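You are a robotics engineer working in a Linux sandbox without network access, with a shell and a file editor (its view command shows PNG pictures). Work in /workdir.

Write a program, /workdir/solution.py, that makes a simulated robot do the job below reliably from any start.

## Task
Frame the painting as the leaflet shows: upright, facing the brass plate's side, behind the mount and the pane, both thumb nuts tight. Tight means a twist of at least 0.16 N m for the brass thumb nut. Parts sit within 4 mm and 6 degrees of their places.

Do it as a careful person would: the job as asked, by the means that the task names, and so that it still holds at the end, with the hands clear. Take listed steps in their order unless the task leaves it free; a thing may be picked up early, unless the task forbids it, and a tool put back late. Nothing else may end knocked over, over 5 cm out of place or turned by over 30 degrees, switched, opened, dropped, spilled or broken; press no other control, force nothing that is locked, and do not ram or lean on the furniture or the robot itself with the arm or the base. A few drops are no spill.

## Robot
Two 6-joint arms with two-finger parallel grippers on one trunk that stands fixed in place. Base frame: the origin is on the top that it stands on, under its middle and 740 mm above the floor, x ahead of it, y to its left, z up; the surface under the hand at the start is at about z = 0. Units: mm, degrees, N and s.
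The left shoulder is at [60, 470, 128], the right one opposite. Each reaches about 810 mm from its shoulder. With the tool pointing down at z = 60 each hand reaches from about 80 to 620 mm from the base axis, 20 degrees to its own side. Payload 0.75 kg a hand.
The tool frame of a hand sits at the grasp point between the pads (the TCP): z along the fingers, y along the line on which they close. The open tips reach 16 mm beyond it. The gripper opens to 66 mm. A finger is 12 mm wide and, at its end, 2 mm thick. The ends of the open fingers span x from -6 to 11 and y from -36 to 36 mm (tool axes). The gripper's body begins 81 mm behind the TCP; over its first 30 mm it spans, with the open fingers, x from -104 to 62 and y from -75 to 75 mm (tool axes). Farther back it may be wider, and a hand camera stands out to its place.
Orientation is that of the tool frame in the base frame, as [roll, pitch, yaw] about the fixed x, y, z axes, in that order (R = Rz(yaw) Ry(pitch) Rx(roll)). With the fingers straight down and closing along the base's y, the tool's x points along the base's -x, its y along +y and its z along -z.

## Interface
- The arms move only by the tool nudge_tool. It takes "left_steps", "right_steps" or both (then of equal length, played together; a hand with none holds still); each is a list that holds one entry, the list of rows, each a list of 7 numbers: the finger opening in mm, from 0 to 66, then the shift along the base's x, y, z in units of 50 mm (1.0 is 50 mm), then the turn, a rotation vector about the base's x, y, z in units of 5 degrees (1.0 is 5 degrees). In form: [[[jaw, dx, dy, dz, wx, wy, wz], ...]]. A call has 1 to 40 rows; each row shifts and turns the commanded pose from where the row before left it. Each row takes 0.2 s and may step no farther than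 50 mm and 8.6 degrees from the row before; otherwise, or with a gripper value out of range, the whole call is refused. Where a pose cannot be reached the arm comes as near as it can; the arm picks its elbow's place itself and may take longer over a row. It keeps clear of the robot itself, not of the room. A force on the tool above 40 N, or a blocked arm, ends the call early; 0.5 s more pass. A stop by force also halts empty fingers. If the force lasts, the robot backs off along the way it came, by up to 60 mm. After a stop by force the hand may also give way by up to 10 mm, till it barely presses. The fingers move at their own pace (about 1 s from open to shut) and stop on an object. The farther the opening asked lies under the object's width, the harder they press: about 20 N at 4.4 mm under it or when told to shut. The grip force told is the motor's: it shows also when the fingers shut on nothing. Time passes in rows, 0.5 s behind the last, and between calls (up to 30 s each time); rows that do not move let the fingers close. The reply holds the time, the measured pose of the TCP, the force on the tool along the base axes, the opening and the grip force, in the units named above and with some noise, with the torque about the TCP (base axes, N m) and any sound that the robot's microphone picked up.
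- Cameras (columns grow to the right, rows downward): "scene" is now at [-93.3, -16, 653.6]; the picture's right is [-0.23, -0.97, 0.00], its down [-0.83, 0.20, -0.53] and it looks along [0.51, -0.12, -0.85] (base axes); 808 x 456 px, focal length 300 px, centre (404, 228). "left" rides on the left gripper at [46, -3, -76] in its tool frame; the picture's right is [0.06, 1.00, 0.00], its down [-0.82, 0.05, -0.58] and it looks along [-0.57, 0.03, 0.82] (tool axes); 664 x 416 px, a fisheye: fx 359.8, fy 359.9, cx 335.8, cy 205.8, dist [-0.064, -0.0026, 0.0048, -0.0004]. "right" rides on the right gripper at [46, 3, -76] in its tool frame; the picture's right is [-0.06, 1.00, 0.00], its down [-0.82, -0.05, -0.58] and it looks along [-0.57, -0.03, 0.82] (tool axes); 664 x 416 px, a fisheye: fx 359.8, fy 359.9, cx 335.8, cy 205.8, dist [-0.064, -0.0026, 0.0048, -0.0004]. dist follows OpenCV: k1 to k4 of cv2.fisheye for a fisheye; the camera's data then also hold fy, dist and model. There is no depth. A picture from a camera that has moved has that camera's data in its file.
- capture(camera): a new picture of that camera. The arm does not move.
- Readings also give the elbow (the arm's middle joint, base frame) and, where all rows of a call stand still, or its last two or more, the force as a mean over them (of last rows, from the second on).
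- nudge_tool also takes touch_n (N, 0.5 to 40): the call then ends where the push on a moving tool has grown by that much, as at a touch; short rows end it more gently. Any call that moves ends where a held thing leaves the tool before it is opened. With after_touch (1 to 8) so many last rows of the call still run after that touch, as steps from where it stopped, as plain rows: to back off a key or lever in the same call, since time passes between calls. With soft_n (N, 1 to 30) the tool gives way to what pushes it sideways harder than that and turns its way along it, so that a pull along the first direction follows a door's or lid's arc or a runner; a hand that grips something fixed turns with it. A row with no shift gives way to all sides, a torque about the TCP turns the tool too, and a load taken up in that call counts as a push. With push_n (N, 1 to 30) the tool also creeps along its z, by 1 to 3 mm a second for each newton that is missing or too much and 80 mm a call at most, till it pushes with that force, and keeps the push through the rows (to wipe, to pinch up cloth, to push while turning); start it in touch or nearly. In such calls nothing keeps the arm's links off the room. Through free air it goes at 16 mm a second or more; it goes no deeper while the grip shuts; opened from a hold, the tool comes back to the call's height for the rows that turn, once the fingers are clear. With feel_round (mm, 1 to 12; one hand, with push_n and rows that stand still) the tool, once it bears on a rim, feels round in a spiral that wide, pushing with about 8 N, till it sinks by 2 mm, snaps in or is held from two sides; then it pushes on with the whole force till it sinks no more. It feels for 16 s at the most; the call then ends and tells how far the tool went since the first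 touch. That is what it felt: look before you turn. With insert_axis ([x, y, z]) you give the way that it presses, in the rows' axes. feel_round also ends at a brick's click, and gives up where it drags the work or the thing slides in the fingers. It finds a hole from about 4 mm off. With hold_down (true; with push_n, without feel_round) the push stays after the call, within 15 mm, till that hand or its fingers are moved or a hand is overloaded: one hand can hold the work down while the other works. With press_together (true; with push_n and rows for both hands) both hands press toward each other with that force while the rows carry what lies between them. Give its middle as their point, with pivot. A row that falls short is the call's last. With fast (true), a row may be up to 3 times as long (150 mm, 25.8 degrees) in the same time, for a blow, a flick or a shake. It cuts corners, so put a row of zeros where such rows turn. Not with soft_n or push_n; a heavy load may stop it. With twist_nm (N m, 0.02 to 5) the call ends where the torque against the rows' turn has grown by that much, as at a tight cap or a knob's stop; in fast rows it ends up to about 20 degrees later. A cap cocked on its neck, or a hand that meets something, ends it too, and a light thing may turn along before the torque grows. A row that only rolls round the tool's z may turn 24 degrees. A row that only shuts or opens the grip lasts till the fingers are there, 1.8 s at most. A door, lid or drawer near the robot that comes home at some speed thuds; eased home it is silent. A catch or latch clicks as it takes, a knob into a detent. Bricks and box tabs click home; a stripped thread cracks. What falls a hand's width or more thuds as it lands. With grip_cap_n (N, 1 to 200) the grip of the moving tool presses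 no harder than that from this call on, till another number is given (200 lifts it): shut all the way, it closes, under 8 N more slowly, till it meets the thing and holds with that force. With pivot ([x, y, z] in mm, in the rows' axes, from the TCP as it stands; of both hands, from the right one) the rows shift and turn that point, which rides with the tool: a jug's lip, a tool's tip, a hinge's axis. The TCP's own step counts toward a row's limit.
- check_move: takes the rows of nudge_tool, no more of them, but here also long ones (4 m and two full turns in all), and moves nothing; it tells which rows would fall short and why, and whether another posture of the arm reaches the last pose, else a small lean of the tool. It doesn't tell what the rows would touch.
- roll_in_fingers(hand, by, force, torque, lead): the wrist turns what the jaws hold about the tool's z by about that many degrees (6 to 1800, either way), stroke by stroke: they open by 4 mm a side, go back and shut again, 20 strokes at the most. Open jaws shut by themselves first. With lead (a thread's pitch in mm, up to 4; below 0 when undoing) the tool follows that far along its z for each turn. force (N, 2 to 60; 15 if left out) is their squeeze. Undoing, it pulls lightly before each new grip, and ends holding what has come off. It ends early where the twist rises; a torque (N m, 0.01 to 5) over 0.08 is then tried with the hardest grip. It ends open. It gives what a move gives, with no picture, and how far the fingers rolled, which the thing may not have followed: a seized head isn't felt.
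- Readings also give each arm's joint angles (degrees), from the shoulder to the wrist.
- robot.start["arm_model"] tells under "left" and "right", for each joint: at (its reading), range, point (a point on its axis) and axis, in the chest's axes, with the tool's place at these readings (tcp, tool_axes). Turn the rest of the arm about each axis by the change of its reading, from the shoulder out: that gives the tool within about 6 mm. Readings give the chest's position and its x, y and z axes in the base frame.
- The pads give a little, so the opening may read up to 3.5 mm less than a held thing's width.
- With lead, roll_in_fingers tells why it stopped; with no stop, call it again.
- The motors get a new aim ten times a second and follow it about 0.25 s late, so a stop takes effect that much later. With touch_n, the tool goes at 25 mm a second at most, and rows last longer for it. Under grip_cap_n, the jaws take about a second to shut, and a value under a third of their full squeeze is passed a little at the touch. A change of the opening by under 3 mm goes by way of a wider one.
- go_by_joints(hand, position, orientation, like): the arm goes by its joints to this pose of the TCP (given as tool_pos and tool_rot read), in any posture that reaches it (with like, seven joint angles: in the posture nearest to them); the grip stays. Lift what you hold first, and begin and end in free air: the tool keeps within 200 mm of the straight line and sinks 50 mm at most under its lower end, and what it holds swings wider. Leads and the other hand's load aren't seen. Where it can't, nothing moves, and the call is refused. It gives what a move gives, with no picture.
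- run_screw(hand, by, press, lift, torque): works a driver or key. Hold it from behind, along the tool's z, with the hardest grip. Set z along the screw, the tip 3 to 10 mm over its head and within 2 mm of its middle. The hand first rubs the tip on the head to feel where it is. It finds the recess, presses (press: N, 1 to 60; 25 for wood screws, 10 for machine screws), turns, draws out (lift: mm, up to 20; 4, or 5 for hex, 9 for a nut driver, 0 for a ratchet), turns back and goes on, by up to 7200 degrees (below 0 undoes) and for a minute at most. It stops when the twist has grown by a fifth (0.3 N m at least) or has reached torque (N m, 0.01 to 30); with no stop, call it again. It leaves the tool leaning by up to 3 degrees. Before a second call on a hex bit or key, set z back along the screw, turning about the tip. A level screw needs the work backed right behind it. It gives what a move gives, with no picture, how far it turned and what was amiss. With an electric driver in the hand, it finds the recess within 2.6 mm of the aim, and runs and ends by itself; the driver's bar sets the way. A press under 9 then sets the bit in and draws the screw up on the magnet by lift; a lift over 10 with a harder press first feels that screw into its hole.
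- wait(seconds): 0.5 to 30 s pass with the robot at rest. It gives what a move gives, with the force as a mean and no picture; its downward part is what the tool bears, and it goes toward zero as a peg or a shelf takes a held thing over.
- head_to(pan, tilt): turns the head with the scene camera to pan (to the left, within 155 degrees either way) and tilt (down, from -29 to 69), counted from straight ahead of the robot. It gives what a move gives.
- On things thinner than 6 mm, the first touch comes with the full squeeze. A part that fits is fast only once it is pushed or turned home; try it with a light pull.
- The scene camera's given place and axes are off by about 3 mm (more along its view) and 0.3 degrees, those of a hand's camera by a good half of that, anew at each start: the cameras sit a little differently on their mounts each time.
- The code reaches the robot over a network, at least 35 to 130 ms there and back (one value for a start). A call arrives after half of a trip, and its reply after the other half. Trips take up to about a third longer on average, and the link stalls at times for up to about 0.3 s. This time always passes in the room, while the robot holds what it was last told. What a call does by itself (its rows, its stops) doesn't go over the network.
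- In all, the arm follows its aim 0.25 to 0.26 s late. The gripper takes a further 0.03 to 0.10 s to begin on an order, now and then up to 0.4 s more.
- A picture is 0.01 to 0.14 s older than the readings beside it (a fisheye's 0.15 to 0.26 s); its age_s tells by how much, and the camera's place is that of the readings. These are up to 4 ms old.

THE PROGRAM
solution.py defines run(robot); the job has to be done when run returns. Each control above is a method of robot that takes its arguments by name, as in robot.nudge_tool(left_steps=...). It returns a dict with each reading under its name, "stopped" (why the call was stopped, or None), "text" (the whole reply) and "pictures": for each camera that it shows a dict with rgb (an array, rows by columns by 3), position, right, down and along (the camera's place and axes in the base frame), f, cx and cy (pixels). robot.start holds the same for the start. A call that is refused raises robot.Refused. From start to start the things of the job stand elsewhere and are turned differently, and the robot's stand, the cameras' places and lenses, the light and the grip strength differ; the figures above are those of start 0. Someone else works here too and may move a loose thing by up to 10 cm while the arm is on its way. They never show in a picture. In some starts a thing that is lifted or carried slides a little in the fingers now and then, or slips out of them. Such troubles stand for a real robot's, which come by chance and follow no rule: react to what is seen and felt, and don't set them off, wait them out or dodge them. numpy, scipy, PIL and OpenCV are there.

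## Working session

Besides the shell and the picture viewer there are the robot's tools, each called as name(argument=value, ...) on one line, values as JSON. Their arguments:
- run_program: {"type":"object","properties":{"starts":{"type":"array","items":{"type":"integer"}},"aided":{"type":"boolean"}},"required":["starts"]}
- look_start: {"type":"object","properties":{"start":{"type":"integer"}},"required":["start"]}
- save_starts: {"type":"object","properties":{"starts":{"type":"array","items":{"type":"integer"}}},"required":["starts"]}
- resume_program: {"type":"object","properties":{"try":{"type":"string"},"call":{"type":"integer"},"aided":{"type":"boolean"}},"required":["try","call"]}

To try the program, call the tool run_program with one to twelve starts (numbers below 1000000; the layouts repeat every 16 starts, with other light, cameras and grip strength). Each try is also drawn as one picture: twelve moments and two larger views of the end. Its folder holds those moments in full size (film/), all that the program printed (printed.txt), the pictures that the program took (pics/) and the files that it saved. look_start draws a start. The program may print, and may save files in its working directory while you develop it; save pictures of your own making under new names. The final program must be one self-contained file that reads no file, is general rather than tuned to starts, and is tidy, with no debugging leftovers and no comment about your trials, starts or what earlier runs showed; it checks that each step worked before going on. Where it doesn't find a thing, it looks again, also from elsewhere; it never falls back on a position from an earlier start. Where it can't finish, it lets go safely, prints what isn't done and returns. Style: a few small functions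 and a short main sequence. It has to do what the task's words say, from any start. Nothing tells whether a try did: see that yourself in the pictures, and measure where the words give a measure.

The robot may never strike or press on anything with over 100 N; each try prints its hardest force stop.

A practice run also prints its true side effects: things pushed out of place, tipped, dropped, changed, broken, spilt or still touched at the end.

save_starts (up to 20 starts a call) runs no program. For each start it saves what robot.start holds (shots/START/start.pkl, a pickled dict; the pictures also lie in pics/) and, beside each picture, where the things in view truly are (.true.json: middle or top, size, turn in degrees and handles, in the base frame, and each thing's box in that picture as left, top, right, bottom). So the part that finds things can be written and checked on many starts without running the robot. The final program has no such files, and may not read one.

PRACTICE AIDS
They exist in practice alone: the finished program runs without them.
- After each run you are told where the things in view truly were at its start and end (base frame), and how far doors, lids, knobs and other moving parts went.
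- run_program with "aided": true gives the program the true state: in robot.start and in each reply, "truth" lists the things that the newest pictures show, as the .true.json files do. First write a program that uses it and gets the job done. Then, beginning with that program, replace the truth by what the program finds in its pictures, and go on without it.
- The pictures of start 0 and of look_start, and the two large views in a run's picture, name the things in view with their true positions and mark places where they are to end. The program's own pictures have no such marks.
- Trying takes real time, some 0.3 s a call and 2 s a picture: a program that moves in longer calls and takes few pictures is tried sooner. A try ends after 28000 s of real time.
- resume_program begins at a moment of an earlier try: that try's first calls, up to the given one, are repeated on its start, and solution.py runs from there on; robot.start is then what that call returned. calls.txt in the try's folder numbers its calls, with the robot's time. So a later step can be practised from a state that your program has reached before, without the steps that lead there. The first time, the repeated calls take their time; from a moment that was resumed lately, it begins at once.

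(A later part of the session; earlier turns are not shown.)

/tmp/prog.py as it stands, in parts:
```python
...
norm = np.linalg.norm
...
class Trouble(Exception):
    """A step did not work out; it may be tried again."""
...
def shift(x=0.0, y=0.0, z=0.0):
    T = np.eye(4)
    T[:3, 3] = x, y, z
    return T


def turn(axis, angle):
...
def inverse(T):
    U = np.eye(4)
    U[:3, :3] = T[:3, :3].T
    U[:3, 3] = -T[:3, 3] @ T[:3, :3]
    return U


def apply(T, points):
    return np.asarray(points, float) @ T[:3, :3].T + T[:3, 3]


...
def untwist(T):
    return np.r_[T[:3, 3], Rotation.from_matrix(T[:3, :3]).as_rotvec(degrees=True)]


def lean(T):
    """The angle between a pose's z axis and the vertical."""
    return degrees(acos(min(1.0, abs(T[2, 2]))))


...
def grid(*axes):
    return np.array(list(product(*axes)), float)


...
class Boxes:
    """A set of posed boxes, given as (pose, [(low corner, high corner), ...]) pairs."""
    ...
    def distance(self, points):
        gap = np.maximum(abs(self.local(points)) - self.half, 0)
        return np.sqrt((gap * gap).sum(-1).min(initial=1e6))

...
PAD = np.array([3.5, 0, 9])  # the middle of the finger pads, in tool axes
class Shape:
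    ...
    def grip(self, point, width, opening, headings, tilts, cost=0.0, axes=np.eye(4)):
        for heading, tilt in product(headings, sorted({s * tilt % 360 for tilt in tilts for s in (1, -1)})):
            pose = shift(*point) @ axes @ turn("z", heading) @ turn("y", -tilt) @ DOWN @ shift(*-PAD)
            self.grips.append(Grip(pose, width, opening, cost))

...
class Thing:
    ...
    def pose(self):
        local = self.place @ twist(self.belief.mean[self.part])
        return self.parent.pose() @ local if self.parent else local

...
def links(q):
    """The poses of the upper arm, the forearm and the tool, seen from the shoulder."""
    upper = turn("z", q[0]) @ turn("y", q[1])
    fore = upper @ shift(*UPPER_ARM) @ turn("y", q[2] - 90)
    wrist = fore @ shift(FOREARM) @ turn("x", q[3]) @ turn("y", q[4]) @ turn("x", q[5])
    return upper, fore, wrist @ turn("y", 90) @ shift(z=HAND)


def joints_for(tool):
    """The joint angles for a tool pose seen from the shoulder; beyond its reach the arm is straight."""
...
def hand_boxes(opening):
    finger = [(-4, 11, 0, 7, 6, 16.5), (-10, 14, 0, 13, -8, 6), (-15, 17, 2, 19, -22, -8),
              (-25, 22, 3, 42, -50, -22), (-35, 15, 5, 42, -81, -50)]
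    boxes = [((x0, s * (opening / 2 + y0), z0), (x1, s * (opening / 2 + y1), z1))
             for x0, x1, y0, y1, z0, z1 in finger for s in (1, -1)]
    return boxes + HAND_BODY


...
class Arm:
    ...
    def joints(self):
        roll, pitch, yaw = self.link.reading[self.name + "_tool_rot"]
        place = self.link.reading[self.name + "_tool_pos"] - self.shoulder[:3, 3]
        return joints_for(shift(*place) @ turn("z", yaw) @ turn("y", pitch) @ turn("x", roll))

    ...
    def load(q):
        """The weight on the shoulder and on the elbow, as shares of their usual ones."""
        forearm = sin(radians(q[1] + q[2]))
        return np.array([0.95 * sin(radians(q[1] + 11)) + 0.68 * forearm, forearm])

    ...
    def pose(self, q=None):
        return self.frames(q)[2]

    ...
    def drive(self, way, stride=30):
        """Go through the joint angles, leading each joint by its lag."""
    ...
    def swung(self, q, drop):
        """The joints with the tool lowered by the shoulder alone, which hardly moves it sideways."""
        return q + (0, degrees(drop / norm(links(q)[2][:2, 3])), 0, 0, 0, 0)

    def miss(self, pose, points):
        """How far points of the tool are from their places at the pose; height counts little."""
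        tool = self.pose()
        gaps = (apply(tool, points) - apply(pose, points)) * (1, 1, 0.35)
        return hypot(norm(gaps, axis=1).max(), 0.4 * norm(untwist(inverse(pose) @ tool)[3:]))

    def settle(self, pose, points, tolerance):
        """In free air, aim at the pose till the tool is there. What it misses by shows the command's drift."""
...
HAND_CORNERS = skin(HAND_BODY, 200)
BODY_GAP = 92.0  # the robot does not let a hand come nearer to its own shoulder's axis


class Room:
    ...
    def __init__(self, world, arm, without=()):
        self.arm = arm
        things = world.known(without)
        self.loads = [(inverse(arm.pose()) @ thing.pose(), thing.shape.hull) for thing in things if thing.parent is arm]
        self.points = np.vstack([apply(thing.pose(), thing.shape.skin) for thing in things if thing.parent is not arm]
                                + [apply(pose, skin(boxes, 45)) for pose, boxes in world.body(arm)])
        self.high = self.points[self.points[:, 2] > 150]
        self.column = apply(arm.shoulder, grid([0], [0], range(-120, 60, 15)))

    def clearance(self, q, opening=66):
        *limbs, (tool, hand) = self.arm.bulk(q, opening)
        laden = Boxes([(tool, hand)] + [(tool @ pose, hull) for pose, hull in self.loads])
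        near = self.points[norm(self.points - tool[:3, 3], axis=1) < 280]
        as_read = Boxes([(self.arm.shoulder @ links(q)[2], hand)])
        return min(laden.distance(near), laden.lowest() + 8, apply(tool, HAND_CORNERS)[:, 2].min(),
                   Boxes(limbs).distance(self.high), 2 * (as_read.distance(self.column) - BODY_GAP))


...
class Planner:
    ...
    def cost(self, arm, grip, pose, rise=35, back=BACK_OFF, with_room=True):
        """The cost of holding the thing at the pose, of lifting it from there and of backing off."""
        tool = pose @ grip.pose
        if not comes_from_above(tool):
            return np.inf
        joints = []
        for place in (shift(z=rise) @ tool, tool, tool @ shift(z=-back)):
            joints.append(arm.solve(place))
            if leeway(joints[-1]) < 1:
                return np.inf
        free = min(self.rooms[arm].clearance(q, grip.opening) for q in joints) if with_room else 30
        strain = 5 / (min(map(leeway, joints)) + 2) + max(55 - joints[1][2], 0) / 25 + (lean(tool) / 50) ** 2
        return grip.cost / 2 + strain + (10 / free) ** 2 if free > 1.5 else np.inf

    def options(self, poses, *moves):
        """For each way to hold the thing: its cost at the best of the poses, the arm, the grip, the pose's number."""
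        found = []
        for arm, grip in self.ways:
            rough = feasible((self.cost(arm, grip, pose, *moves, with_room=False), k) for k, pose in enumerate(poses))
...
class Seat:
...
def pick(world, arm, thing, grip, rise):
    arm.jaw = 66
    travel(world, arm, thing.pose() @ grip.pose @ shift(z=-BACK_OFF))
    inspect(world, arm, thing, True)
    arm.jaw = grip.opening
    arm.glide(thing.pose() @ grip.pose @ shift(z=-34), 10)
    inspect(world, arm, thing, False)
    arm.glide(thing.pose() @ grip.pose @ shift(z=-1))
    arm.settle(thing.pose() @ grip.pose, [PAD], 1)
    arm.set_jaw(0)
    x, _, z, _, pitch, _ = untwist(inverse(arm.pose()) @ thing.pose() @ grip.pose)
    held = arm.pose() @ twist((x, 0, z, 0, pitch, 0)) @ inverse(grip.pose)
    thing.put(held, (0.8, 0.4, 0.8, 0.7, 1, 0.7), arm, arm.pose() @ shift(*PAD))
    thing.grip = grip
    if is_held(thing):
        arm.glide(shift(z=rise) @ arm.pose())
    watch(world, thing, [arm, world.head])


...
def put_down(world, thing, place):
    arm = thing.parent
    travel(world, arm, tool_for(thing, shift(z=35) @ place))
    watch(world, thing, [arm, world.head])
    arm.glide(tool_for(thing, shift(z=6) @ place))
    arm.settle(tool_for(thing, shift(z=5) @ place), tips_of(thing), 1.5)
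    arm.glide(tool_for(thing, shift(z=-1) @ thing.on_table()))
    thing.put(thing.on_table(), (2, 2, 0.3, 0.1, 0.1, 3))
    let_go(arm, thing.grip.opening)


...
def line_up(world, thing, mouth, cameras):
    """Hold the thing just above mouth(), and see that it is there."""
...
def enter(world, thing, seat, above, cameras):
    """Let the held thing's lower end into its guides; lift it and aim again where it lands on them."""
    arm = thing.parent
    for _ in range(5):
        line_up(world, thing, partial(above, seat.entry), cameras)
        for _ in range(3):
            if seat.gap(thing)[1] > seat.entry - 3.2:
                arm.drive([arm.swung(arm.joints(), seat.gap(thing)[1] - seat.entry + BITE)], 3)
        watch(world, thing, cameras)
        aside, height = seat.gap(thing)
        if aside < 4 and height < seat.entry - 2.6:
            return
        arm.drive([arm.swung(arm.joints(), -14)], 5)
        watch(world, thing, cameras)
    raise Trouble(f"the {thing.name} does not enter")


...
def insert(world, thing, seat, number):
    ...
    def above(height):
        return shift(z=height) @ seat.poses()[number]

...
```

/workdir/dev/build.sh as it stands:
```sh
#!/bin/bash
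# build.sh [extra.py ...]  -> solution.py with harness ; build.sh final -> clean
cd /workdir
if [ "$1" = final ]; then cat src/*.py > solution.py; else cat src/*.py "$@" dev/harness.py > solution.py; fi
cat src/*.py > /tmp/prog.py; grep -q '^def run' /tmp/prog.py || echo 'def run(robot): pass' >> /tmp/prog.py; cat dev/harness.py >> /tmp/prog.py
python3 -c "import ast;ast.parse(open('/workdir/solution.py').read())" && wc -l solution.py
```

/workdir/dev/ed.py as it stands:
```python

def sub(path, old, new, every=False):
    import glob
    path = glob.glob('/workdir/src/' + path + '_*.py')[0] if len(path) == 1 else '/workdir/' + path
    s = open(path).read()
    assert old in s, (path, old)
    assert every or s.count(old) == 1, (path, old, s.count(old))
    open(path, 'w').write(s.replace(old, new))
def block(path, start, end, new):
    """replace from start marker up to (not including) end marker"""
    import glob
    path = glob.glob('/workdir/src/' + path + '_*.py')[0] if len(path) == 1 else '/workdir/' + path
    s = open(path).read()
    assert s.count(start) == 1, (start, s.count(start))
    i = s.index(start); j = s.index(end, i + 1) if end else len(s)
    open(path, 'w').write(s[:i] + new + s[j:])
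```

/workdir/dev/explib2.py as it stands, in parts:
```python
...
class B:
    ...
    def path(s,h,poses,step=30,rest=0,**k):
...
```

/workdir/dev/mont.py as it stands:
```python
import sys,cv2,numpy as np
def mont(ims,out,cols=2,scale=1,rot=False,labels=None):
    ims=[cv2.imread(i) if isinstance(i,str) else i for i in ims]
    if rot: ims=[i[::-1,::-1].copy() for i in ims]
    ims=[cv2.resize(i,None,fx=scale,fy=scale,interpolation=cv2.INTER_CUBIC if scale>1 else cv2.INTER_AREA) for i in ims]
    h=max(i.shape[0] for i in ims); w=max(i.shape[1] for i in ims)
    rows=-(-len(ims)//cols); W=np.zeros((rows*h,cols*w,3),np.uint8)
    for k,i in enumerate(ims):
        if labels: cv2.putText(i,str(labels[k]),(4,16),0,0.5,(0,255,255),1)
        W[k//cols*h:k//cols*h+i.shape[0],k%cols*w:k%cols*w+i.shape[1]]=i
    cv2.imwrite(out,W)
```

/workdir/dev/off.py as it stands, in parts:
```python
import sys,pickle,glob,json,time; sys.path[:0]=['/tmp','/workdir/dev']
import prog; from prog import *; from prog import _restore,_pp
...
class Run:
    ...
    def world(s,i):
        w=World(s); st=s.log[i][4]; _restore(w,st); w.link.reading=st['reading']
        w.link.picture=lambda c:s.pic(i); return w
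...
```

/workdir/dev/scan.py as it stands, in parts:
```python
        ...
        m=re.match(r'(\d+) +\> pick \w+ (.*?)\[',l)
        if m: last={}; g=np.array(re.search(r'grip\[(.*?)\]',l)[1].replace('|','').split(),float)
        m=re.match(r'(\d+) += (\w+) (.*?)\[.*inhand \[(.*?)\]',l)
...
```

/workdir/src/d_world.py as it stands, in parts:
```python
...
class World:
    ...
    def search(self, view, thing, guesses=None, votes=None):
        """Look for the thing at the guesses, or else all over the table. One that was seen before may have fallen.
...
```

```bash
cd /workdir; cat > dev/ctx.sh <<'E'
#!/bin/bash
# ctx.sh run k before after : compact trace round the k-th trouble
f=$(ls -d /workdir/runs/$1)/trace.txt; n=$(grep -n TROUBLE $f | sed -n "$2p" | cut -d: -f1)
sed -n "$((n-$3)),$((n+$4))p" $f | grep -v "capture\|> holds\|go_by\|  fits\|True plinth0\|> search\|head_to\|leaflet\|line_up" | sed 's/lag \[[^]]*\]//; s/\.0\b//g; s/ t [0-9.]*//; s/Tz [-0-9.]*//; s/  */ /g' | cut -c1-${5:-175}
E
chmod +x dev/ctx.sh; dev/ctx.sh 029_start232 2 34 14
```

```text
542 = True thumb nut10[215.5 -470.3 -0.1 | 0 -0 -0.2] mid [ 215.5 -470.3 10.4] TRUE [215, -471, 11] 107 0 Q h.81 h.81
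542 confirm True thumb nut 0.77
542 > choose left thumb nut
542 < choose (7.30 right grip[3 1.7 18 | -180 0 -150] [130 -20 0 | 0 0 -60])
542 > pick right thumb nut10[215.5 -470.3 -0.1 | 0 -0 -0.2] grip[3 1.7 18 | -180 0 -150] 35
543 move r 17 [218.5 -467.2 73.1 | 180 -0 -150.5] w 65.50 
544 = False top rail6[281.3 0.4 134.8 | -0.1 -0 -179.9] mid [281.3 0.4 145.3] TRUE [280, -1, 145] 90 0 Q r.00 r.00
544 < search q0.72 thumb nut10[216.8 -471.1 -0 | 0 0 1]
545 move r 5 [221.1 -468.4 52.9 | -179.9 0.1 -149.3] w 47.50 
546 = False top rail6[281.3 0.4 134.8 | -0.1 -0 -179.9] mid [281.3 0.4 145.3] TRUE [280, -1, 145] 90 0 Q r.00 r.00
546 = True thumb nut10[216.5 -471 -0 | 0 0 1] mid [ 216.5 -471. 10.5] TRUE [215, -471, 11] 107 0 Q r.70 r.72
546 confirm True thumb nut 0.97
547 move r 8 [221 -468.5 37.1 | -179.9 0.2 -149.3] w 47.50 right hand out of reach, approached as far as the arm can: row 4 (row 4: the arm would meet the robot's body; short 
548 move r 3 [220.6 -468.5 36.8 | -179.9 0.2 -149.3] w 47.50 
549 move r 3 [220.1 -468.5 36.5 | -179.9 0.1 -149.3] w 47.50 
550 move r 3 [219.9 -468.5 36.1 | -180 0.1 -149.3] w 47.50 
551 move r 3 [219.7 -468.5 36 | -180 -0 -149.3] w 47.50 
552 move r 3 [219.6 -468.5 35.6 | -180 -0 -149.3] w 47.50 
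553 move r 3 [219.5 -468.5 35.5 | -180 -0 -149.3] w 47.50 
554 move r 3 [219.3 -468.5 35.4 | -180 -0 -149.3] w 47.50 
555 move r 3 [219.2 -468.5 35.3 | -180 -0 -149.3] w 47.50 
556 move r 3 [219.2 -468.5 35.2 | 179.9 -0 -149.3] w 47.50 
557 move r 3 [219.1 -468.5 35.1 | 179.9 -0.1 -149.3] w 47.50 
558 move r 3 [221.6 -468 38.2 | -179.9 0.4 -150] w 0.00 stopped in row 3 (right hand): the force on the tool passed its limit at 46 N (the readings are from after the stop); t
558 TROUBLE the right arm was stopped in row 3 (right hand): the force on the tool passed its limit at 46 N (the readings are from after the stop); the commanded pose is now t
558 > fill left thumb nut
558 > free_hands left thumb nut
559 move r 3 [219.3 -467.5 38.5 | 179.8 -0 -149.3] w 12.00 
560 move r 8 [217.9 -467.3 81.8 | 179.6 -0.4 -149.4] w 12.00 
560 < free_hands None
562 move r 16 [257.9 -488.2 302.3 | -179.8 0.5 175] w 12.00 
564 = True thumb nut10[216.4 -470.9 -0.1 | 0 0 0.8] mid [ 216.4 -470.9 10.4] TRUE [215, -471, 11] 106 0 Q h.80 h.82
```

```bash
cd /workdir && grep "^547 \|^548 \|^557 " runs/029_start232/trace.txt | cut -c1-600; dev/ctx.sh 029_start232 2 -16 44 | head -22; grep -c "robot's body" runs/02[4-9]*/trace.txt | grep -v ':0'; cd dev; python3 - <<'E'
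from off import *
# as-read gap between the hand and its own shoulder's axis, at the low poses near the shoulder
for d in sorted(glob.glob('/workdir/runs/0[12]*_start*/log.pkl')):
    name=d.split('/')[-2]
    try: L=pickle.load(open(d,'rb'))
    except: continue
    out=[]
    for e in L:
        if e[1]!='nudge_tool': continue
        r=e[3]; n='right' if 'right_steps' in e[2] else 'left'; s=1 if n=='left' else -1
        ro,pi,ya=r[n+'_tool_rot']; T=shift(*np.array(r[n+'_tool_pos'])-(60,470*s,128))@turn('z',ya)@turn('y',pi)@turn('x',ro)
        if norm(T[:2,3])>200 and "robot's body" not in r['text']: continue
        g=Boxes([(T,hand_boxes(r[n+'_gripper_width']))]).distance(grid([0],[0],range(-120,60,15)))
        q=joints_for(T); out.append((g,"robot's body" in r['text'],e[0],norm(T[:2,3]),T[2,3]+128,q.round(0),r[n+'_gripper_width']))
    b=[o for o in out if o[1]][:2] or sorted(out,key=first_item)[:1]
    for o in b:
        if o[0]<125 or o[1]: print(name,'gap %.0f body %d call %d r %.0f z %.0f'%o[:5],o[5],o[6])
E
```

```text
547   move r 8 t 953.50 [221.0 -468.5 37.1 | -179.9 0.2 -149.3] lag [ 0.37 -3.7  -1.97 -0.16  5.53  0.75] w 47.50 Tz 0.02  right hand out of reach, approached as far as the arm can: row 4 (row 4: the arm would meet the robot's body; short by 6.0 mm and 0.0 degrees)
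548   move r 3 t 954.60 [220.6 -468.5 36.8 | -179.9 0.2 -149.3] lag [ 0.38 -3.97 -1.95 -0.16  5.8   0.75] w 47.50 Tz -0.02 
557   move r 3 t 965.20 [219.1 -468.5 35.1 | 179.9 -0.1 -149.3] lag [ 0.39 -3.69 -1.72  0.07  5.65  0.77] w 47.50 Tz 0.02 
runs/027_start222/trace.txt:1
runs/029_start232/trace.txt:1
010_start3 gap 77 body 1 call 402 r 159 z 96 [  21.  -33.  146.    5.   68. -115.] 66.0
012_start24 gap 121 body 0 call 404 r 154 z 52 [ -4. -11. 142.   2.  70.   2.] 22.4
012_start26 gap 115 body 0 call 142 r 197 z 115 [-17. -28. 139.   4.  68. -73.] 23.8
012_start27 gap 98 body 0 call 395 r 162 z 72 [ 33. -31. 150.  -3.  60.  -5.] 65.8
012_start29 gap 109 body 0 call 482 r 190 z 73 [ -9. -25. 146.  -2.  58.  81.] 65.6
013_start18 gap 124 body 0 call 440 r 189 z 20 [ 24. -17. 152.  -0.  43.  17.] 22.4
013_start26 gap 118 body 0 call 127 r 199 z 115 [-16. -27. 138.   3.  68. -72.] 1.8
013_start38 gap 119 body 0 call 439 r 199 z 19 [  39.  -13.  149.    1.   45. -138.] 22.6
013_start45 gap 106 body 0 call 474 r 192 z 74 [  -9.  -25.  145.   -1.   58. -110.] 65.9
014_start15 gap 95 body 0 call 286 r 159 z 72 [ 36. -32. 150.   1.  61. -19.] 65.7
014_start19 gap 116 body 0 call 314 r 152 z 22 [ 30.  -8. 146.   2.  62. -12.] 47.7
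014_start25 gap 115 body 0 call 301 r 155 z 14 [ 47.  -9. 148.   0.  57.  -2.] 22.4
014_start31 gap 98 body 0 call 374 r 162 z 19 [ 36. -22. 156.   1.  44.  19.] 48.0
014_start34 gap 124 body 0 call 323 r 189 z 75 [ 24. -26. 146.  -0.  58. -22.] 66.0
016_start30 gap 101 body 0 call 306 r 141 z 16 [ 49. -10. 150.   5.  58.   0.] 22.6
017_start30 gap 103 body 0 call 307 r 142 z 15 [ 49. -10. 149.   5.  58.  -0.] 48.0
018_start30 gap 105 body 1 call 300 r 146 z 24 [ 41. -12. 149.  10.  60.  10.] 48.0
019_start30 gap 103 body 1 call 300 r 145 z 21 [ 41. -12. 150.  10.  59.   9.] 48.0
020_start30 gap 106 body 1 call 305 r 147 z 29 [ 40. -13. 149.  10.  61.  11.] 48.0
021_start30 gap 104 body 1 call 300 r 146 z 23 [ 41. -12. 149.  10.  59.  10.] 48.0
022_start30 gap 104 body 1 call 300 r 146 z 22 [ 41. -12. 149.  10.  59.  10.] 48.0
023_start13 gap 114 body 1 call 95 r 198 z 41 [132. -11. 150. -39.  58. -46.] 48.8
025_start51 gap 122 body 0 call 448 r 155 z 50 [ 27. -11. 142.   4.  70.  -7.] 23.0
025_start57 gap 116 body 0 call 438 r 158 z 48 [ 40. -14. 145.   5.  66.  10.] 22.6
027_start212 gap 122 body 0 call 529 r 190 z 128 [127. -17. 131. -16.  85. 141.] 65.8
027_start218 gap 117 body 0 call 130 r 199 z 115 [-16. -28. 138.   4.  68. -72.] 24.1
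027_start222 gap 105 body 1 call 405 r 146 z 21 [ 41. -11. 149.  10.  59.  10.] 47.9
029_start227 gap 121 body 0 call 521 r 156 z 52 [ 26. -12. 142.   5.  70.  -7.] 23.1
029_start232 gap 102 body 1 call 547 r 160 z 37 [  1. -24. 153.   0.  52. -35.] 47.5
029_start233 gap 116 body 0 call 424 r 157 z 48 [ 51. -15. 145.  -2.  66.  -6.] 22.7
029_start234 gap 117 body 0 call 124 r 200 z 115 [-17. -28. 139.   4.  68. -72.] 24.1
029_start235 gap 105 body 0 call 444 r 169 z 18 [ 32. -20. 155.  -2.  44.   3.] 47.9
029_start236 gap 106 body 0 call 444 r 145 z 15 [ 34. -10. 149.   2.  58.   3.] 47.6dev/ctx.sh: line 4: n--16: arithmetic syntax error in expression (error token is "16")
```

```bash
cd /workdir && n=$(grep -n "> insert  painting" runs/029_start232/trace.txt | head -1 | cut -d: -f1); m=$(grep -n "> fill  mount" runs/029_start232/trace.txt | head -1 | cut -d: -f1); sed -n "$n,${m}p" runs/029_start232/trace.txt | grep "= .* painting\|TROUBLE\|> insert\|< line_up" | sed 's/painting3//; s/\.0\b//g; s/  */ /g; s/< line_up.*/LU/; s/ Q.*//' | cut -c1-150; grep "END side\|END plinth" runs/029_start232/trace.txt; sed -n "1,${n}p" runs/029_start232/trace.txt | grep "< holds\|plinth0" | tail -3 | cut -c1-140; grep "< holds True side" runs/029_start232/trace.txt; dev/ctx.sh 029_start227 1 14 6
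```

```text
127 > insert [216.8 284.1 48.4 | -0.3 0.2 -35] painting 0
131 = True [290.5 0.6 157.3 | 0.3 0.4 -0.1] mid [290.9 0.3 208.3] TRUE [289, -1, 208] -90 1 inhand [18.5 0.2 100 | -170.6 0 90]
134 = True [290.5 1.5 148.8 | -0.5 -0.2 0.1] mid [290.4 2. 199.8] TRUE [289, 1, 199] -90 0 inhand [18.4 0.2 99.9 | -170.5 -0 89.9]
134 LU
137 = True [289.8 5.1 134.6 | 4.5 -0.1 -0.1] mid [289.7 1. 185.5] TRUE [288, 0, 185] -90 5 inhand [24.4 0.9 98.2 | -166.3 0.3 90.1]
140 = True [288.7 8.3 152 | 3.7 -0.4 -0.1] mid [288.4 5. 202.9] TRUE [287, 4, 202] -90 4 inhand [25.1 0.5 97.9 | -166 0.2 90]
146 = True [290 1.5 149.1 | -0.6 -0.1 0.1] mid [290. 2.1 200.1] TRUE [288, 1, 199] -90 1 inhand [25.1 0.3 97.9 | -165.8 -0 89.9]
146 LU
149 = True [291.1 -4.9 136.9 | -3 0.8 0.3] mid [291.8 -2.2 187.8] TRUE [290, -3, 187] -90 3 inhand [20.3 -0.3 98.6 | -168.9 -0.3 89.9]
152 = True [291 -5 151.8 | -5.2 -0.1 0.3] mid [290.8 -0.4 202.5] TRUE [289, -2, 202] -90 5 inhand [18.9 0 98.9 | -169.9 -0.2 89.8]
161 = True [291 1.3 146.2 | -0.7 -0.4 0.1] mid [290.7 2. 197.2] TRUE [289, 1, 197] -90 1 inhand [18.4 0.2 99 | -170.1 -0.1 89.9]
161 LU
166 = True [291.4 -3.4 137.8 | -1.8 0.3 0.1] mid [291.7 -1.8 188.8] TRUE [290, -2, 189] -90 2 inhand [15.5 -0 99.8 | -171.7 -0.2 89.9]
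169 = True [291.2 -2.3 153.5 | -3.4 -0.6 0.1] mid [290.6 0.8 204.4] TRUE [289, 0, 204] -90 4 inhand [15.1 0.1 99.6 | -172.1 -0.1 89.8]
175 = True [290.3 2 147.6 | -0.6 -0.2 0.2] mid [290.2 2.5 198.6] TRUE [289, 2, 198] -90 1 inhand [15 0.1 99.3 | -172.3 -0.1 89.8]
175 LU
180 = True [292.6 -2.9 138.7 | -1.8 0.1 0.2] mid [292.6 -1.3 189.7] TRUE [291, -2, 189] -90 2 inhand [13.2 -0 99.6 | -173.7 -0.2 89.9]
183 = True [292.3 -0.6 153.8 | -3.1 -0.5 0.3] mid [291.8 2.2 204.7] TRUE [290, 1, 204] -90 3 inhand [12.6 0.1 99.3 | -174 -0.1 89.8]
191 = True [290.8 1.5 147.8 | -0.8 -0.2 0.2] mid [290.6 2.2 198.8] TRUE [289, 1, 198] -90 1 inhand [12.5 0.2 99.4 | -174.1 -0.1 89.9]
191 LU
196 = True [290.9 -2.1 139.2 | -1 0.2 0.1] mid [291. -1.2 190.2] TRUE [290, -2, 189] -90 1 inhand [11.2 0.2 99.6 | -174.9 -0.1 89.9]
199 = True [290.3 -1.3 152.4 | -2.5 -0.6 0.1] mid [289.7 0.9 203.4] TRUE [288, 0, 203] -90 3 inhand [10.5 0.3 99.5 | -175.2 -0 89.9]
199 TROUBLE the painting does not enter
203 = True [289.7 -0.9 157.8 | -2.5 -0.7 0] mid [289.2 1.4 208.7] TRUE [288, 1, 208] -90 3 inhand [10.5 0.3 99.5 | -175.2 -0 89.9]
203 > insert [289.7 -0.9 157.8 | -2.5 -0.7 0] slot 0
206 = True [217.4 285 48.9 | 0.6 -0.2 -35] mid [217. 284.6 99.9] TRUE [217, 283, 99] -125 0 inhand [10.6 0.5 99.6 | -175.2 0.1 89.9]
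209 = True [216.5 280.3 35.8 | -0.9 -1.2 -35.5] mid [216.1 281.5 86.8] TRUE [217, 281, 88] -126 1 inhand [8.4 0.2 101.6 | -176.1 -0.1 89.8]
214 = True [220.5 285.2 35.6 | 2.1 -1.3 -35.2] mid [218.5 284.3 86.6] TRUE [219, 282, 91] -125 2 inhand [11.8 -0.5 105 | -173.9 -0.5 89.7]
217 = True [218.2 282 37.3 | 0.1 -1.4 -35.1] mid [217.1 282.7 88.3] TRUE [218, 281, 93] -125 3 inhand [11.2 -1 105.4 | -173.8 -0.8 89.7]
217 LU
220 = True [219 291.9 21.3 | 3.8 1.6 -35] mid [218.1 288.4 72.2] TRUE [216, 283, 79] -125 2 inhand [19.8 -0.9 106.3 | -170.2 -0.7 89.5]
223 = True [222.2 289.2 34.3 | 3.4 -1.6 -35.1] mid [219.3 287.5 85.2] TRUE [217, 282, 92] -126 3 inhand [20 0.2 105.8 | -170.2 -0 89.6]
226 = True [218.1 282.6 37.5 | -0 -1.6 -35.3] mid [216.9 283.4 88.5] TRUE [215, 279, 95] -126 6 inhand [19.8 0.1 105.8 | -170.3 -0.1 89.6]
226 LU
229 = True [215.2 285.4 24.9 | 0.1 1.5 -35.6] mid [216.2 284.6 75.9] TRUE [214, 279, 82] -126 5 inhand [20 0 105.6 | -170.2 -0.1 89.7]
231 = True [216 284.3 14.6 | -0.1 0.1 -35.3] mid [216.1 284.3 65.6] TRUE [214, 279, 72] -126 5 inhand [19.6 0.2 105.9 | -170.4 -0 89.7]
235 = True [218 283 6.6 | 0.4 -2 -34.7] mid [216.4 283.8 57.6] TRUE [213, 277, 65] -126 0
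241 = True [218.9 283.3 6.6 | 0.4 -2.3 -36.2] mid [217. 284.2 57.5] TRUE [213, 277, 65] -126 0
244 = True [219.1 283.3 6.6 | 0.5 -2.4 -36.2] mid [217.1 284.2 57.6] TRUE [213, 277, 65] -126 0
252 = True [218.7 280.7 41.4 | -0.2 -2.3 -35.8] mid [217.1 282.1 92.4] TRUE [215, 276, 99] -126 2 inhand [-11.1 0.5 99.8 | -170.7 -0.2 -90.3]
252 > insert [218.7 280.7 41.4 | -0.2 -2.3 -35.8] painting 0
256 = True [290.4 -2.1 177.6 | -0.2 -0.4 0.1] mid [290.1 -1.9 228.6] TRUE [289, -3, 228] -90 0 inhand [-5 0.4 92.8 | -170.6 -0.1 -90.1]
262 = True [290.6 1.3 147 | -0.8 -0.1 0.2] mid [290.5 2. 198. ] TRUE [289, 0, 197] -90 1 inhand [-5.1 0.3 92.6 | -170.6 -0 -90.1]
262 LU
265 = True [292 0.5 133.8 | 0.5 0.4 0.2] mid [292.4 0.1 184.8] TRUE [291, -1, 184] -90 1 inhand [-4.7 0.4 92.6 | -170.7 -0.1 -90.1]
267 = True [291.5 0.6 101.6 | 0.5 -0.2 0.1] mid [291.3 0.1 152.6] TRUE [290, -1, 153] -90 0 inhand [-5.1 0.1 93.8 | -170 0.1 -90.1]
269 = True [291.1 0.4 70.8 | -0.3 0.2 0.1] mid [291.3 0.7 121.8] TRUE [291, 0, 121] -90 1 inhand [-4.7 0 93.4 | -170.2 0.2 -90.2]
271 = True [290.9 1.4 37.4 | 0.1 -0.1 0.2] mid [290.9 1.3 88.4] TRUE [290, 0, 88] -90 0 inhand [-4.9 0 93.4 | -170.1 0.1 -90.1]
275 = True [290.6 1.7 36.2 | 0.1 -0.1 0.2] mid [290.5 1.6 87.2] TRUE [289, 0, 87] -90 0
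739 END plinth0[279.5 2.1 0.8 | 0.0 0.1 1.4]
739 END side7[277.6 88.3 35.8 | -0.0 -0.3 91.7]
739 END side8[281.8 -84.6 35.8 | -0.1 -0.0 -88.2]
115    = True plinth0[281.5 1.4 0.5 | -0.1 0.0 0.1] mid [281.5   1.5  10.5] TRUE [280.0, 0.0, 83.0] -90 0 Q l.00 h.84 l.00 h.84 h.84 l.00
118    = True plinth0[281.6 1.3 0.5 | -0.1 0.0 0.1] mid [281.6   1.3  10.5] TRUE [280.0, 0.0, 83.0] -90 0 Q l.59 h.84 l.61 h.83 h.85 l.59
127    = True plinth0[281.6 1.4 0.5 | -0.0 0.0 0.1] mid [281.6   1.4  10.5] TRUE [280.0, 0.0, 83.0] -90 0 Q l.62 h.85 l.64 h.83 h.85 l.62
68 < holds True side8[282.3 -84.6 35.9 | 0.1 -0.1 -89.7]
108 < holds True side7[281.8 87.6 36.0 | -0.3 -0.0 90.3]
251 move l 7 [271.9 -3.6 240.7 | -179.9 2.2 89.8] w 2.10 
252 move l 5 [272.1 -4.1 235.2 | -179.6 1.6 89.9] w 2.10 
254 = True pane5[271.5 -8.3 134.5 | -4.8 0.2 0.4] mid [271.7 -4.1 185.3] TRUE [271, -4, 185] -90 5 inhand [-1.4 0.2 100.6 | 176.8 0.1 89.5] Q r.16 l.49 r.50 l.49
255 move l 10 [270.6 -1.1 250.1 | 179.7 2.9 89.8] w 2.10 
257 = True pane5[271.1 -8.2 148.5 | -6.2 -0.4 0.4] mid [270.8 -2.6 199.2] TRUE [270, -3, 201] -90 7 inhand [-2.2 0.2 100.9 | 176.5 0.1 89.5] Q r.52 l.55 r.55 l.45
257 TROUBLE the left arm does not reach
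257 > fill pane
257 > free_hands pane
258 move l 4 [270.4 -0.4 255.5 | 179.8 2.9 89.8] w 2.10 
259 move r 25 [259.2 -485.6 303.5 | -179.6 0.2 175.4] w 65.40 
```

```bash
cd /workdir && cat > dev/t_enter.py <<'E'
import glob,re,sys,collections,numpy as np
S=collections.defaultdict(list); seqs=[]
def P(l): return np.array(re.search(r'\d\[(.*?)\]',l)[1].replace('|','').split(),float)
for f in sorted(sum([glob.glob('/workdir/runs/%s/trace.txt'%g) for g in sys.argv[1:]],[])):
    cur=None; lu=None
    for l in open(f):
        m=re.search(r'> pick  (\w+)',l)
        if m: arm=m[1]
        m=re.search(r'> insert  ([a-z ]+)\d+\[.*\] (.*) \d',l)
        if m:
            if cur and len(seq)>2: seqs.append((f[14:26],cur,seq))
            cur=None if m[2]=='slot' else m[1]; seq=[]; lu=None
        if cur and '< line_up' in l: lu=P(l)
        elif cur and lu is not None and '= True '+cur in l:
            p=P(l); d=p-lu; lu=None; k='sheet' if cur in('painting','mount','pane') else cur
            entry={'sheet':140,'side':166,'top rail':161,'thumb nut':166}[k]; top=p[2]+abs(np.radians(p[3]))*{'sheet':73,'top rail':86}.get(k,0)
            ok=top<entry-2.6; seq.append('%+.0f%+.0f%s'%(*d[:2],'k' if ok else '')); S[k,arm].append((ok,*d[:2],len(seq)))
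for k,v in sorted(S.items()):
    v=np.array(v); ok=v[:,0]>0
    print(k,len(v),'first ok %.2f'%ok[v[:,3]==1].mean(),'later %d/%d'%(ok[v[:,3]>1].sum(),(v[:,3]>1).sum()),'shift ok',v[ok,1:3].mean(0).round(1),v[ok,1:3].std(0).round(1),'miss',v[~ok,1:3].mean(0).round(1) if (~ok).any() else '','y<0: %d/%d'%((v[~ok,2]<0).sum(),(~ok).sum()))
for s in seqs: print(s[0],s[1],*s[2])
E
python3 dev/t_enter.py '01[34]*' '025*' '027*' '029*'
```

```text
('sheet', 'left') 169 first ok 0.80 later 24/38 shift ok [ 0.3 -0.2] [0.6 0.8] miss [ 0.4 -0.8] y<0: 22/40
('side', 'left') 46 first ok 0.90 later 3/6 shift ok [ 0.8 -0.8] [0.6 0.8] miss [ 0.8 -1.5] y<0: 6/7
('side', 'right') 52 first ok 0.91 later 3/5 shift ok [0.4 0.7] [0.6 0.6] miss [0.3 1.1] y<0: 0/6
('thumb nut', 'left') 71 first ok 0.79 later 11/13 shift ok [ 0.3 -0.8] [0.6 0.8] miss [ 0.6 -1.5] y<0: 13/14
('thumb nut', 'right') 62 first ok 0.68 later 3/31 shift ok [0.2 0.4] [0.5 0.7] miss [0.6 1.1] y<0: 3/38
('top rail', 'left') 11 first ok 0.50 later 3/5 shift ok [ 0.8 -1.1] [0.8 0.5] miss [ 1.1 -1.1] y<0: 5/5
('top rail', 'right') 47 first ok 0.81 later 7/10 shift ok [0.2 0.8] [0.6 0.8] miss [0.9 1.4] y<0: 0/10
013_start45/ side +0+2 +0+1 +1+0k
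013_start45/ top rail +1+2 +1+1 +0+2k
014_start28/ pane +1+2 +1-4 +1+0k
014_start30/ thumb nut +1+1 -1+0 +2+2 -1+0 +1+2
014_start30/ thumb nut -0-0 +1+1 +0+0 +1+2 +0+0
014_start30/ thumb nut +1+1 +0+1 +1+2 +1+1 +0+0
014_start30/ thumb nut +1+1 +0+1 +2+1 -0+1 +1+2
014_start30/ thumb nut +1+1 +0+0 +0+2 +0+1 +1+2
014_start30/ thumb nut +0-0 +1+1 +0+0 +0+2 +0+1
014_start31/ painting -1+2 -0+4 +0+1 +1+0k
014_start31/ pane -0-4 +1-3 -0+0k
014_start36/ pane -0+8 +1-3 +0-1k
025_start101 mount +0+4 +4-7 -0+0k
027_start212 side +1-3 +1-2 +1-0k
027_start213 side +1-2 +1-2 +0+0k
027_start213 top rail +1+1 +1+0 +1+1 +1+1k
027_start225 top rail +1-0 +0-1 +1-2 +2-2k
029_start227 pane -0-9 +1-3 +1-9
029_start228 painting -1+2 +0+2 -1-1k
029_start232 painting -1+4 +1-6 +0-5 +2-5 +0-4
029_start235 pane -1+2 -1+2 +1+0k
029_start237 side +1+1 +1+2 +2+2k
```

```bash
cd /workdir/dev && python3 - <<'E'
from ed import *
sub('f','''    arm = thing.parent
    for _ in range(5):
        line_up(world, thing, partial(above, seat.entry), cameras)
''','''    arm = thing.parent
    stretch = 0.3 if thing in world.sheets else 0.9  # by so much it gets away from the shoulder on its way down
    lead = -stretch * turn("z", arm.joints()[0])[:2, 0]
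    for _ in range(8):
        line_up(world, thing, lambda: shift(*lead) @ above(seat.entry), cameras)
''')
sub('f','''            return
        arm.drive([arm.swung(arm.joints(), -14)], 5)
''','''            return
        lead += np.clip((above(0) - thing.pose())[:2, 3] / 4, -0.6, 0.6)
        arm.drive([arm.swung(arm.joints(), -14)], 5)
''')
sub('f','''    arm.settle(thing.pose() @ grip.pose, [PAD], 1)
''','''    arm.settle(thing.pose() @ grip.pose, [PAD], 1)
    if arm.miss(thing.pose() @ grip.pose, [PAD]) > 4:
        raise Trouble(f"the {arm.name} hand does not get to the {thing.name}")
''')
sub('e','''BODY_GAP = 92.0  # the robot does not let a hand come nearer to its own shoulder's axis
''','''SHOULDER_AXIS = grid([0], [0], range(-120, 60, 15))


def body_gap(q, opening):
    """About how much nearer to its own shoulder the robot would let the hand come."""
    return Boxes([(links(q)[2], hand_boxes(opening))]).distance(SHOULDER_AXIS) - 92
''')
sub('e','''        self.column = apply(arm.shoulder, grid([0], [0], range(-120, 60, 15)))
''','')
sub('e','''        as_read = Boxes([(self.arm.shoulder @ links(q)[2], hand)])
''','')
sub('e','2 * (as_read.distance(self.column) - BODY_GAP))','2 * body_gap(q, opening))')
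sub('e','''        free = min(self.rooms[arm].clearance(q, grip.opening) for q in joints) if with_room else 30
        strain = 5 / (min(map(leeway, joints)) + 2) + max(55 - joints[1][2], 0) / 25 + (lean(tool) / 50) ** 2
        return grip.cost / 2 + strain + (10 / free) ** 2 if free > 1.5 else np.inf
''','''        strain = 5 / (min(map(leeway, joints)) + 2) + max(55 - joints[1][2], 0) / 25 + (lean(tool) / 50) ** 2
        free = 30
        if with_room:
            free = min(self.rooms[arm].clearance(q, grip.opening) for q in joints)
            strain += max(25 - min(body_gap(q, grip.opening) for q in joints[1:]), 0) / 10
        return grip.cost / 2 + strain + (10 / free) ** 2 if free > 1.5 else np.inf
''')
E
cd .. && dev/build.sh; python3 - <<'E'
# how far off was the hand when it shut, in all logged picks?
import sys; sys.path.insert(0,'/workdir/dev')
from off import *
import re
def PO(s):
    v=np.array(s.replace('|','').split(),float); T=shift(*v[:3]); T[:3,:3]=Rotation.from_euler('xyz',v[3:],degrees=True).as_matrix(); return T
M=[]
for f in sorted(glob.glob('/workdir/runs/02*/trace.txt')):
    g=None
    for l in open(f):
        if '> pick' in l: g=PO(re.search(r'grip\[(.*?)\]',l)[1]); name=re.search(r'pick  \w+ ([a-z ]+\d+)',l)[1]
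        if g is None: continue
        m=re.search(name+r'\[(.*?)\]',l)
        if m: P=PO(m[1])
        if ' move ' in l:
            T=PO(re.search(r'\[(.*?)\]',l)[1]); w=float(re.search(r' w (\S+)',l)[1])
            if norm((T-P@g)[:3,3])<25 and w<lw-8:
                G=P@g; M.append((hypot(norm((apply(last,PAD)-apply(G,PAD))*(1,1,.35)),.4*norm(untwist(inverse(G)@last)[3:])),f[14:26],name)); g=None
            last,lw=T,w
print(len(M),[(round(a,1),b,c) for a,b,c in sorted(M)[-8:]])
E
cd dev; (python3 t_dry.py 8 14 11 > /tmp/f1.txt 2>&1 & python3 t_dry.py 15 12 9 > /tmp/f2.txt 2>&1; wait); cat /tmp/f1.txt /tmp/f2.txt
```

```text
1985 solution.py
289 [(2.0, '020_start30/', 'thumb nut10'), (2.1, '027_start222', 'thumb nut9'), (2.9, '022_start30/', 'thumb nut10'), (3.0, '021_start30/', 'thumb nut10'), (4.0, '023_start13/', 'side8'), (5.6, '020_start30/', 'thumb nut10'), (6.1, '029_start232', 'thumb nut10'), (15.3, '023_start13/', 'side8')]
8 [156, 1751] [1, 1, 1, 1, 1, 1, 1] 13s
14 [151, 1726] [1, 1, 1, 1, 1, 1] 17s
11 [156, 1766] [1, 1, 1, 1, 1, 1, 1] 12s
15 [154, 1712] [1, 1, 1, 1, 1, 1, 1] 13s
12 [155, 1736] [1, 1, 1, 1, 1, 1, 1] 12s
9 [155, 1732] [1, 1, 1, 1, 1, 1, 1] 15s
```

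```bash
cd /workdir && ls && cat dev/build.sh && wc -l src/*
```

```text
dev
pics
runs
shots
solution.py
src
start0
#!/bin/bash
# build.sh [extra.py ...]  -> solution.py with harness ; build.sh final -> clean
cd /workdir
if [ "$1" = final ]; then cat src/*.py > solution.py; else cat src/*.py "$@" dev/harness.py > solution.py; fi
cat src/*.py > /tmp/prog.py; grep -q '^def run' /tmp/prog.py || echo 'def run(robot): pass' >> /tmp/prog.py; cat dev/harness.py >> /tmp/prog.py
python3 -c "import ast;ast.parse(open('/workdir/solution.py').read())" && wc -l solution.py
  429 src/a_shapes.py
  369 src/b_vision.py
  264 src/c_robot.py
  160 src/d_world.py
  247 src/e_motion.py
  425 src/f_job.py
 1894 total
```

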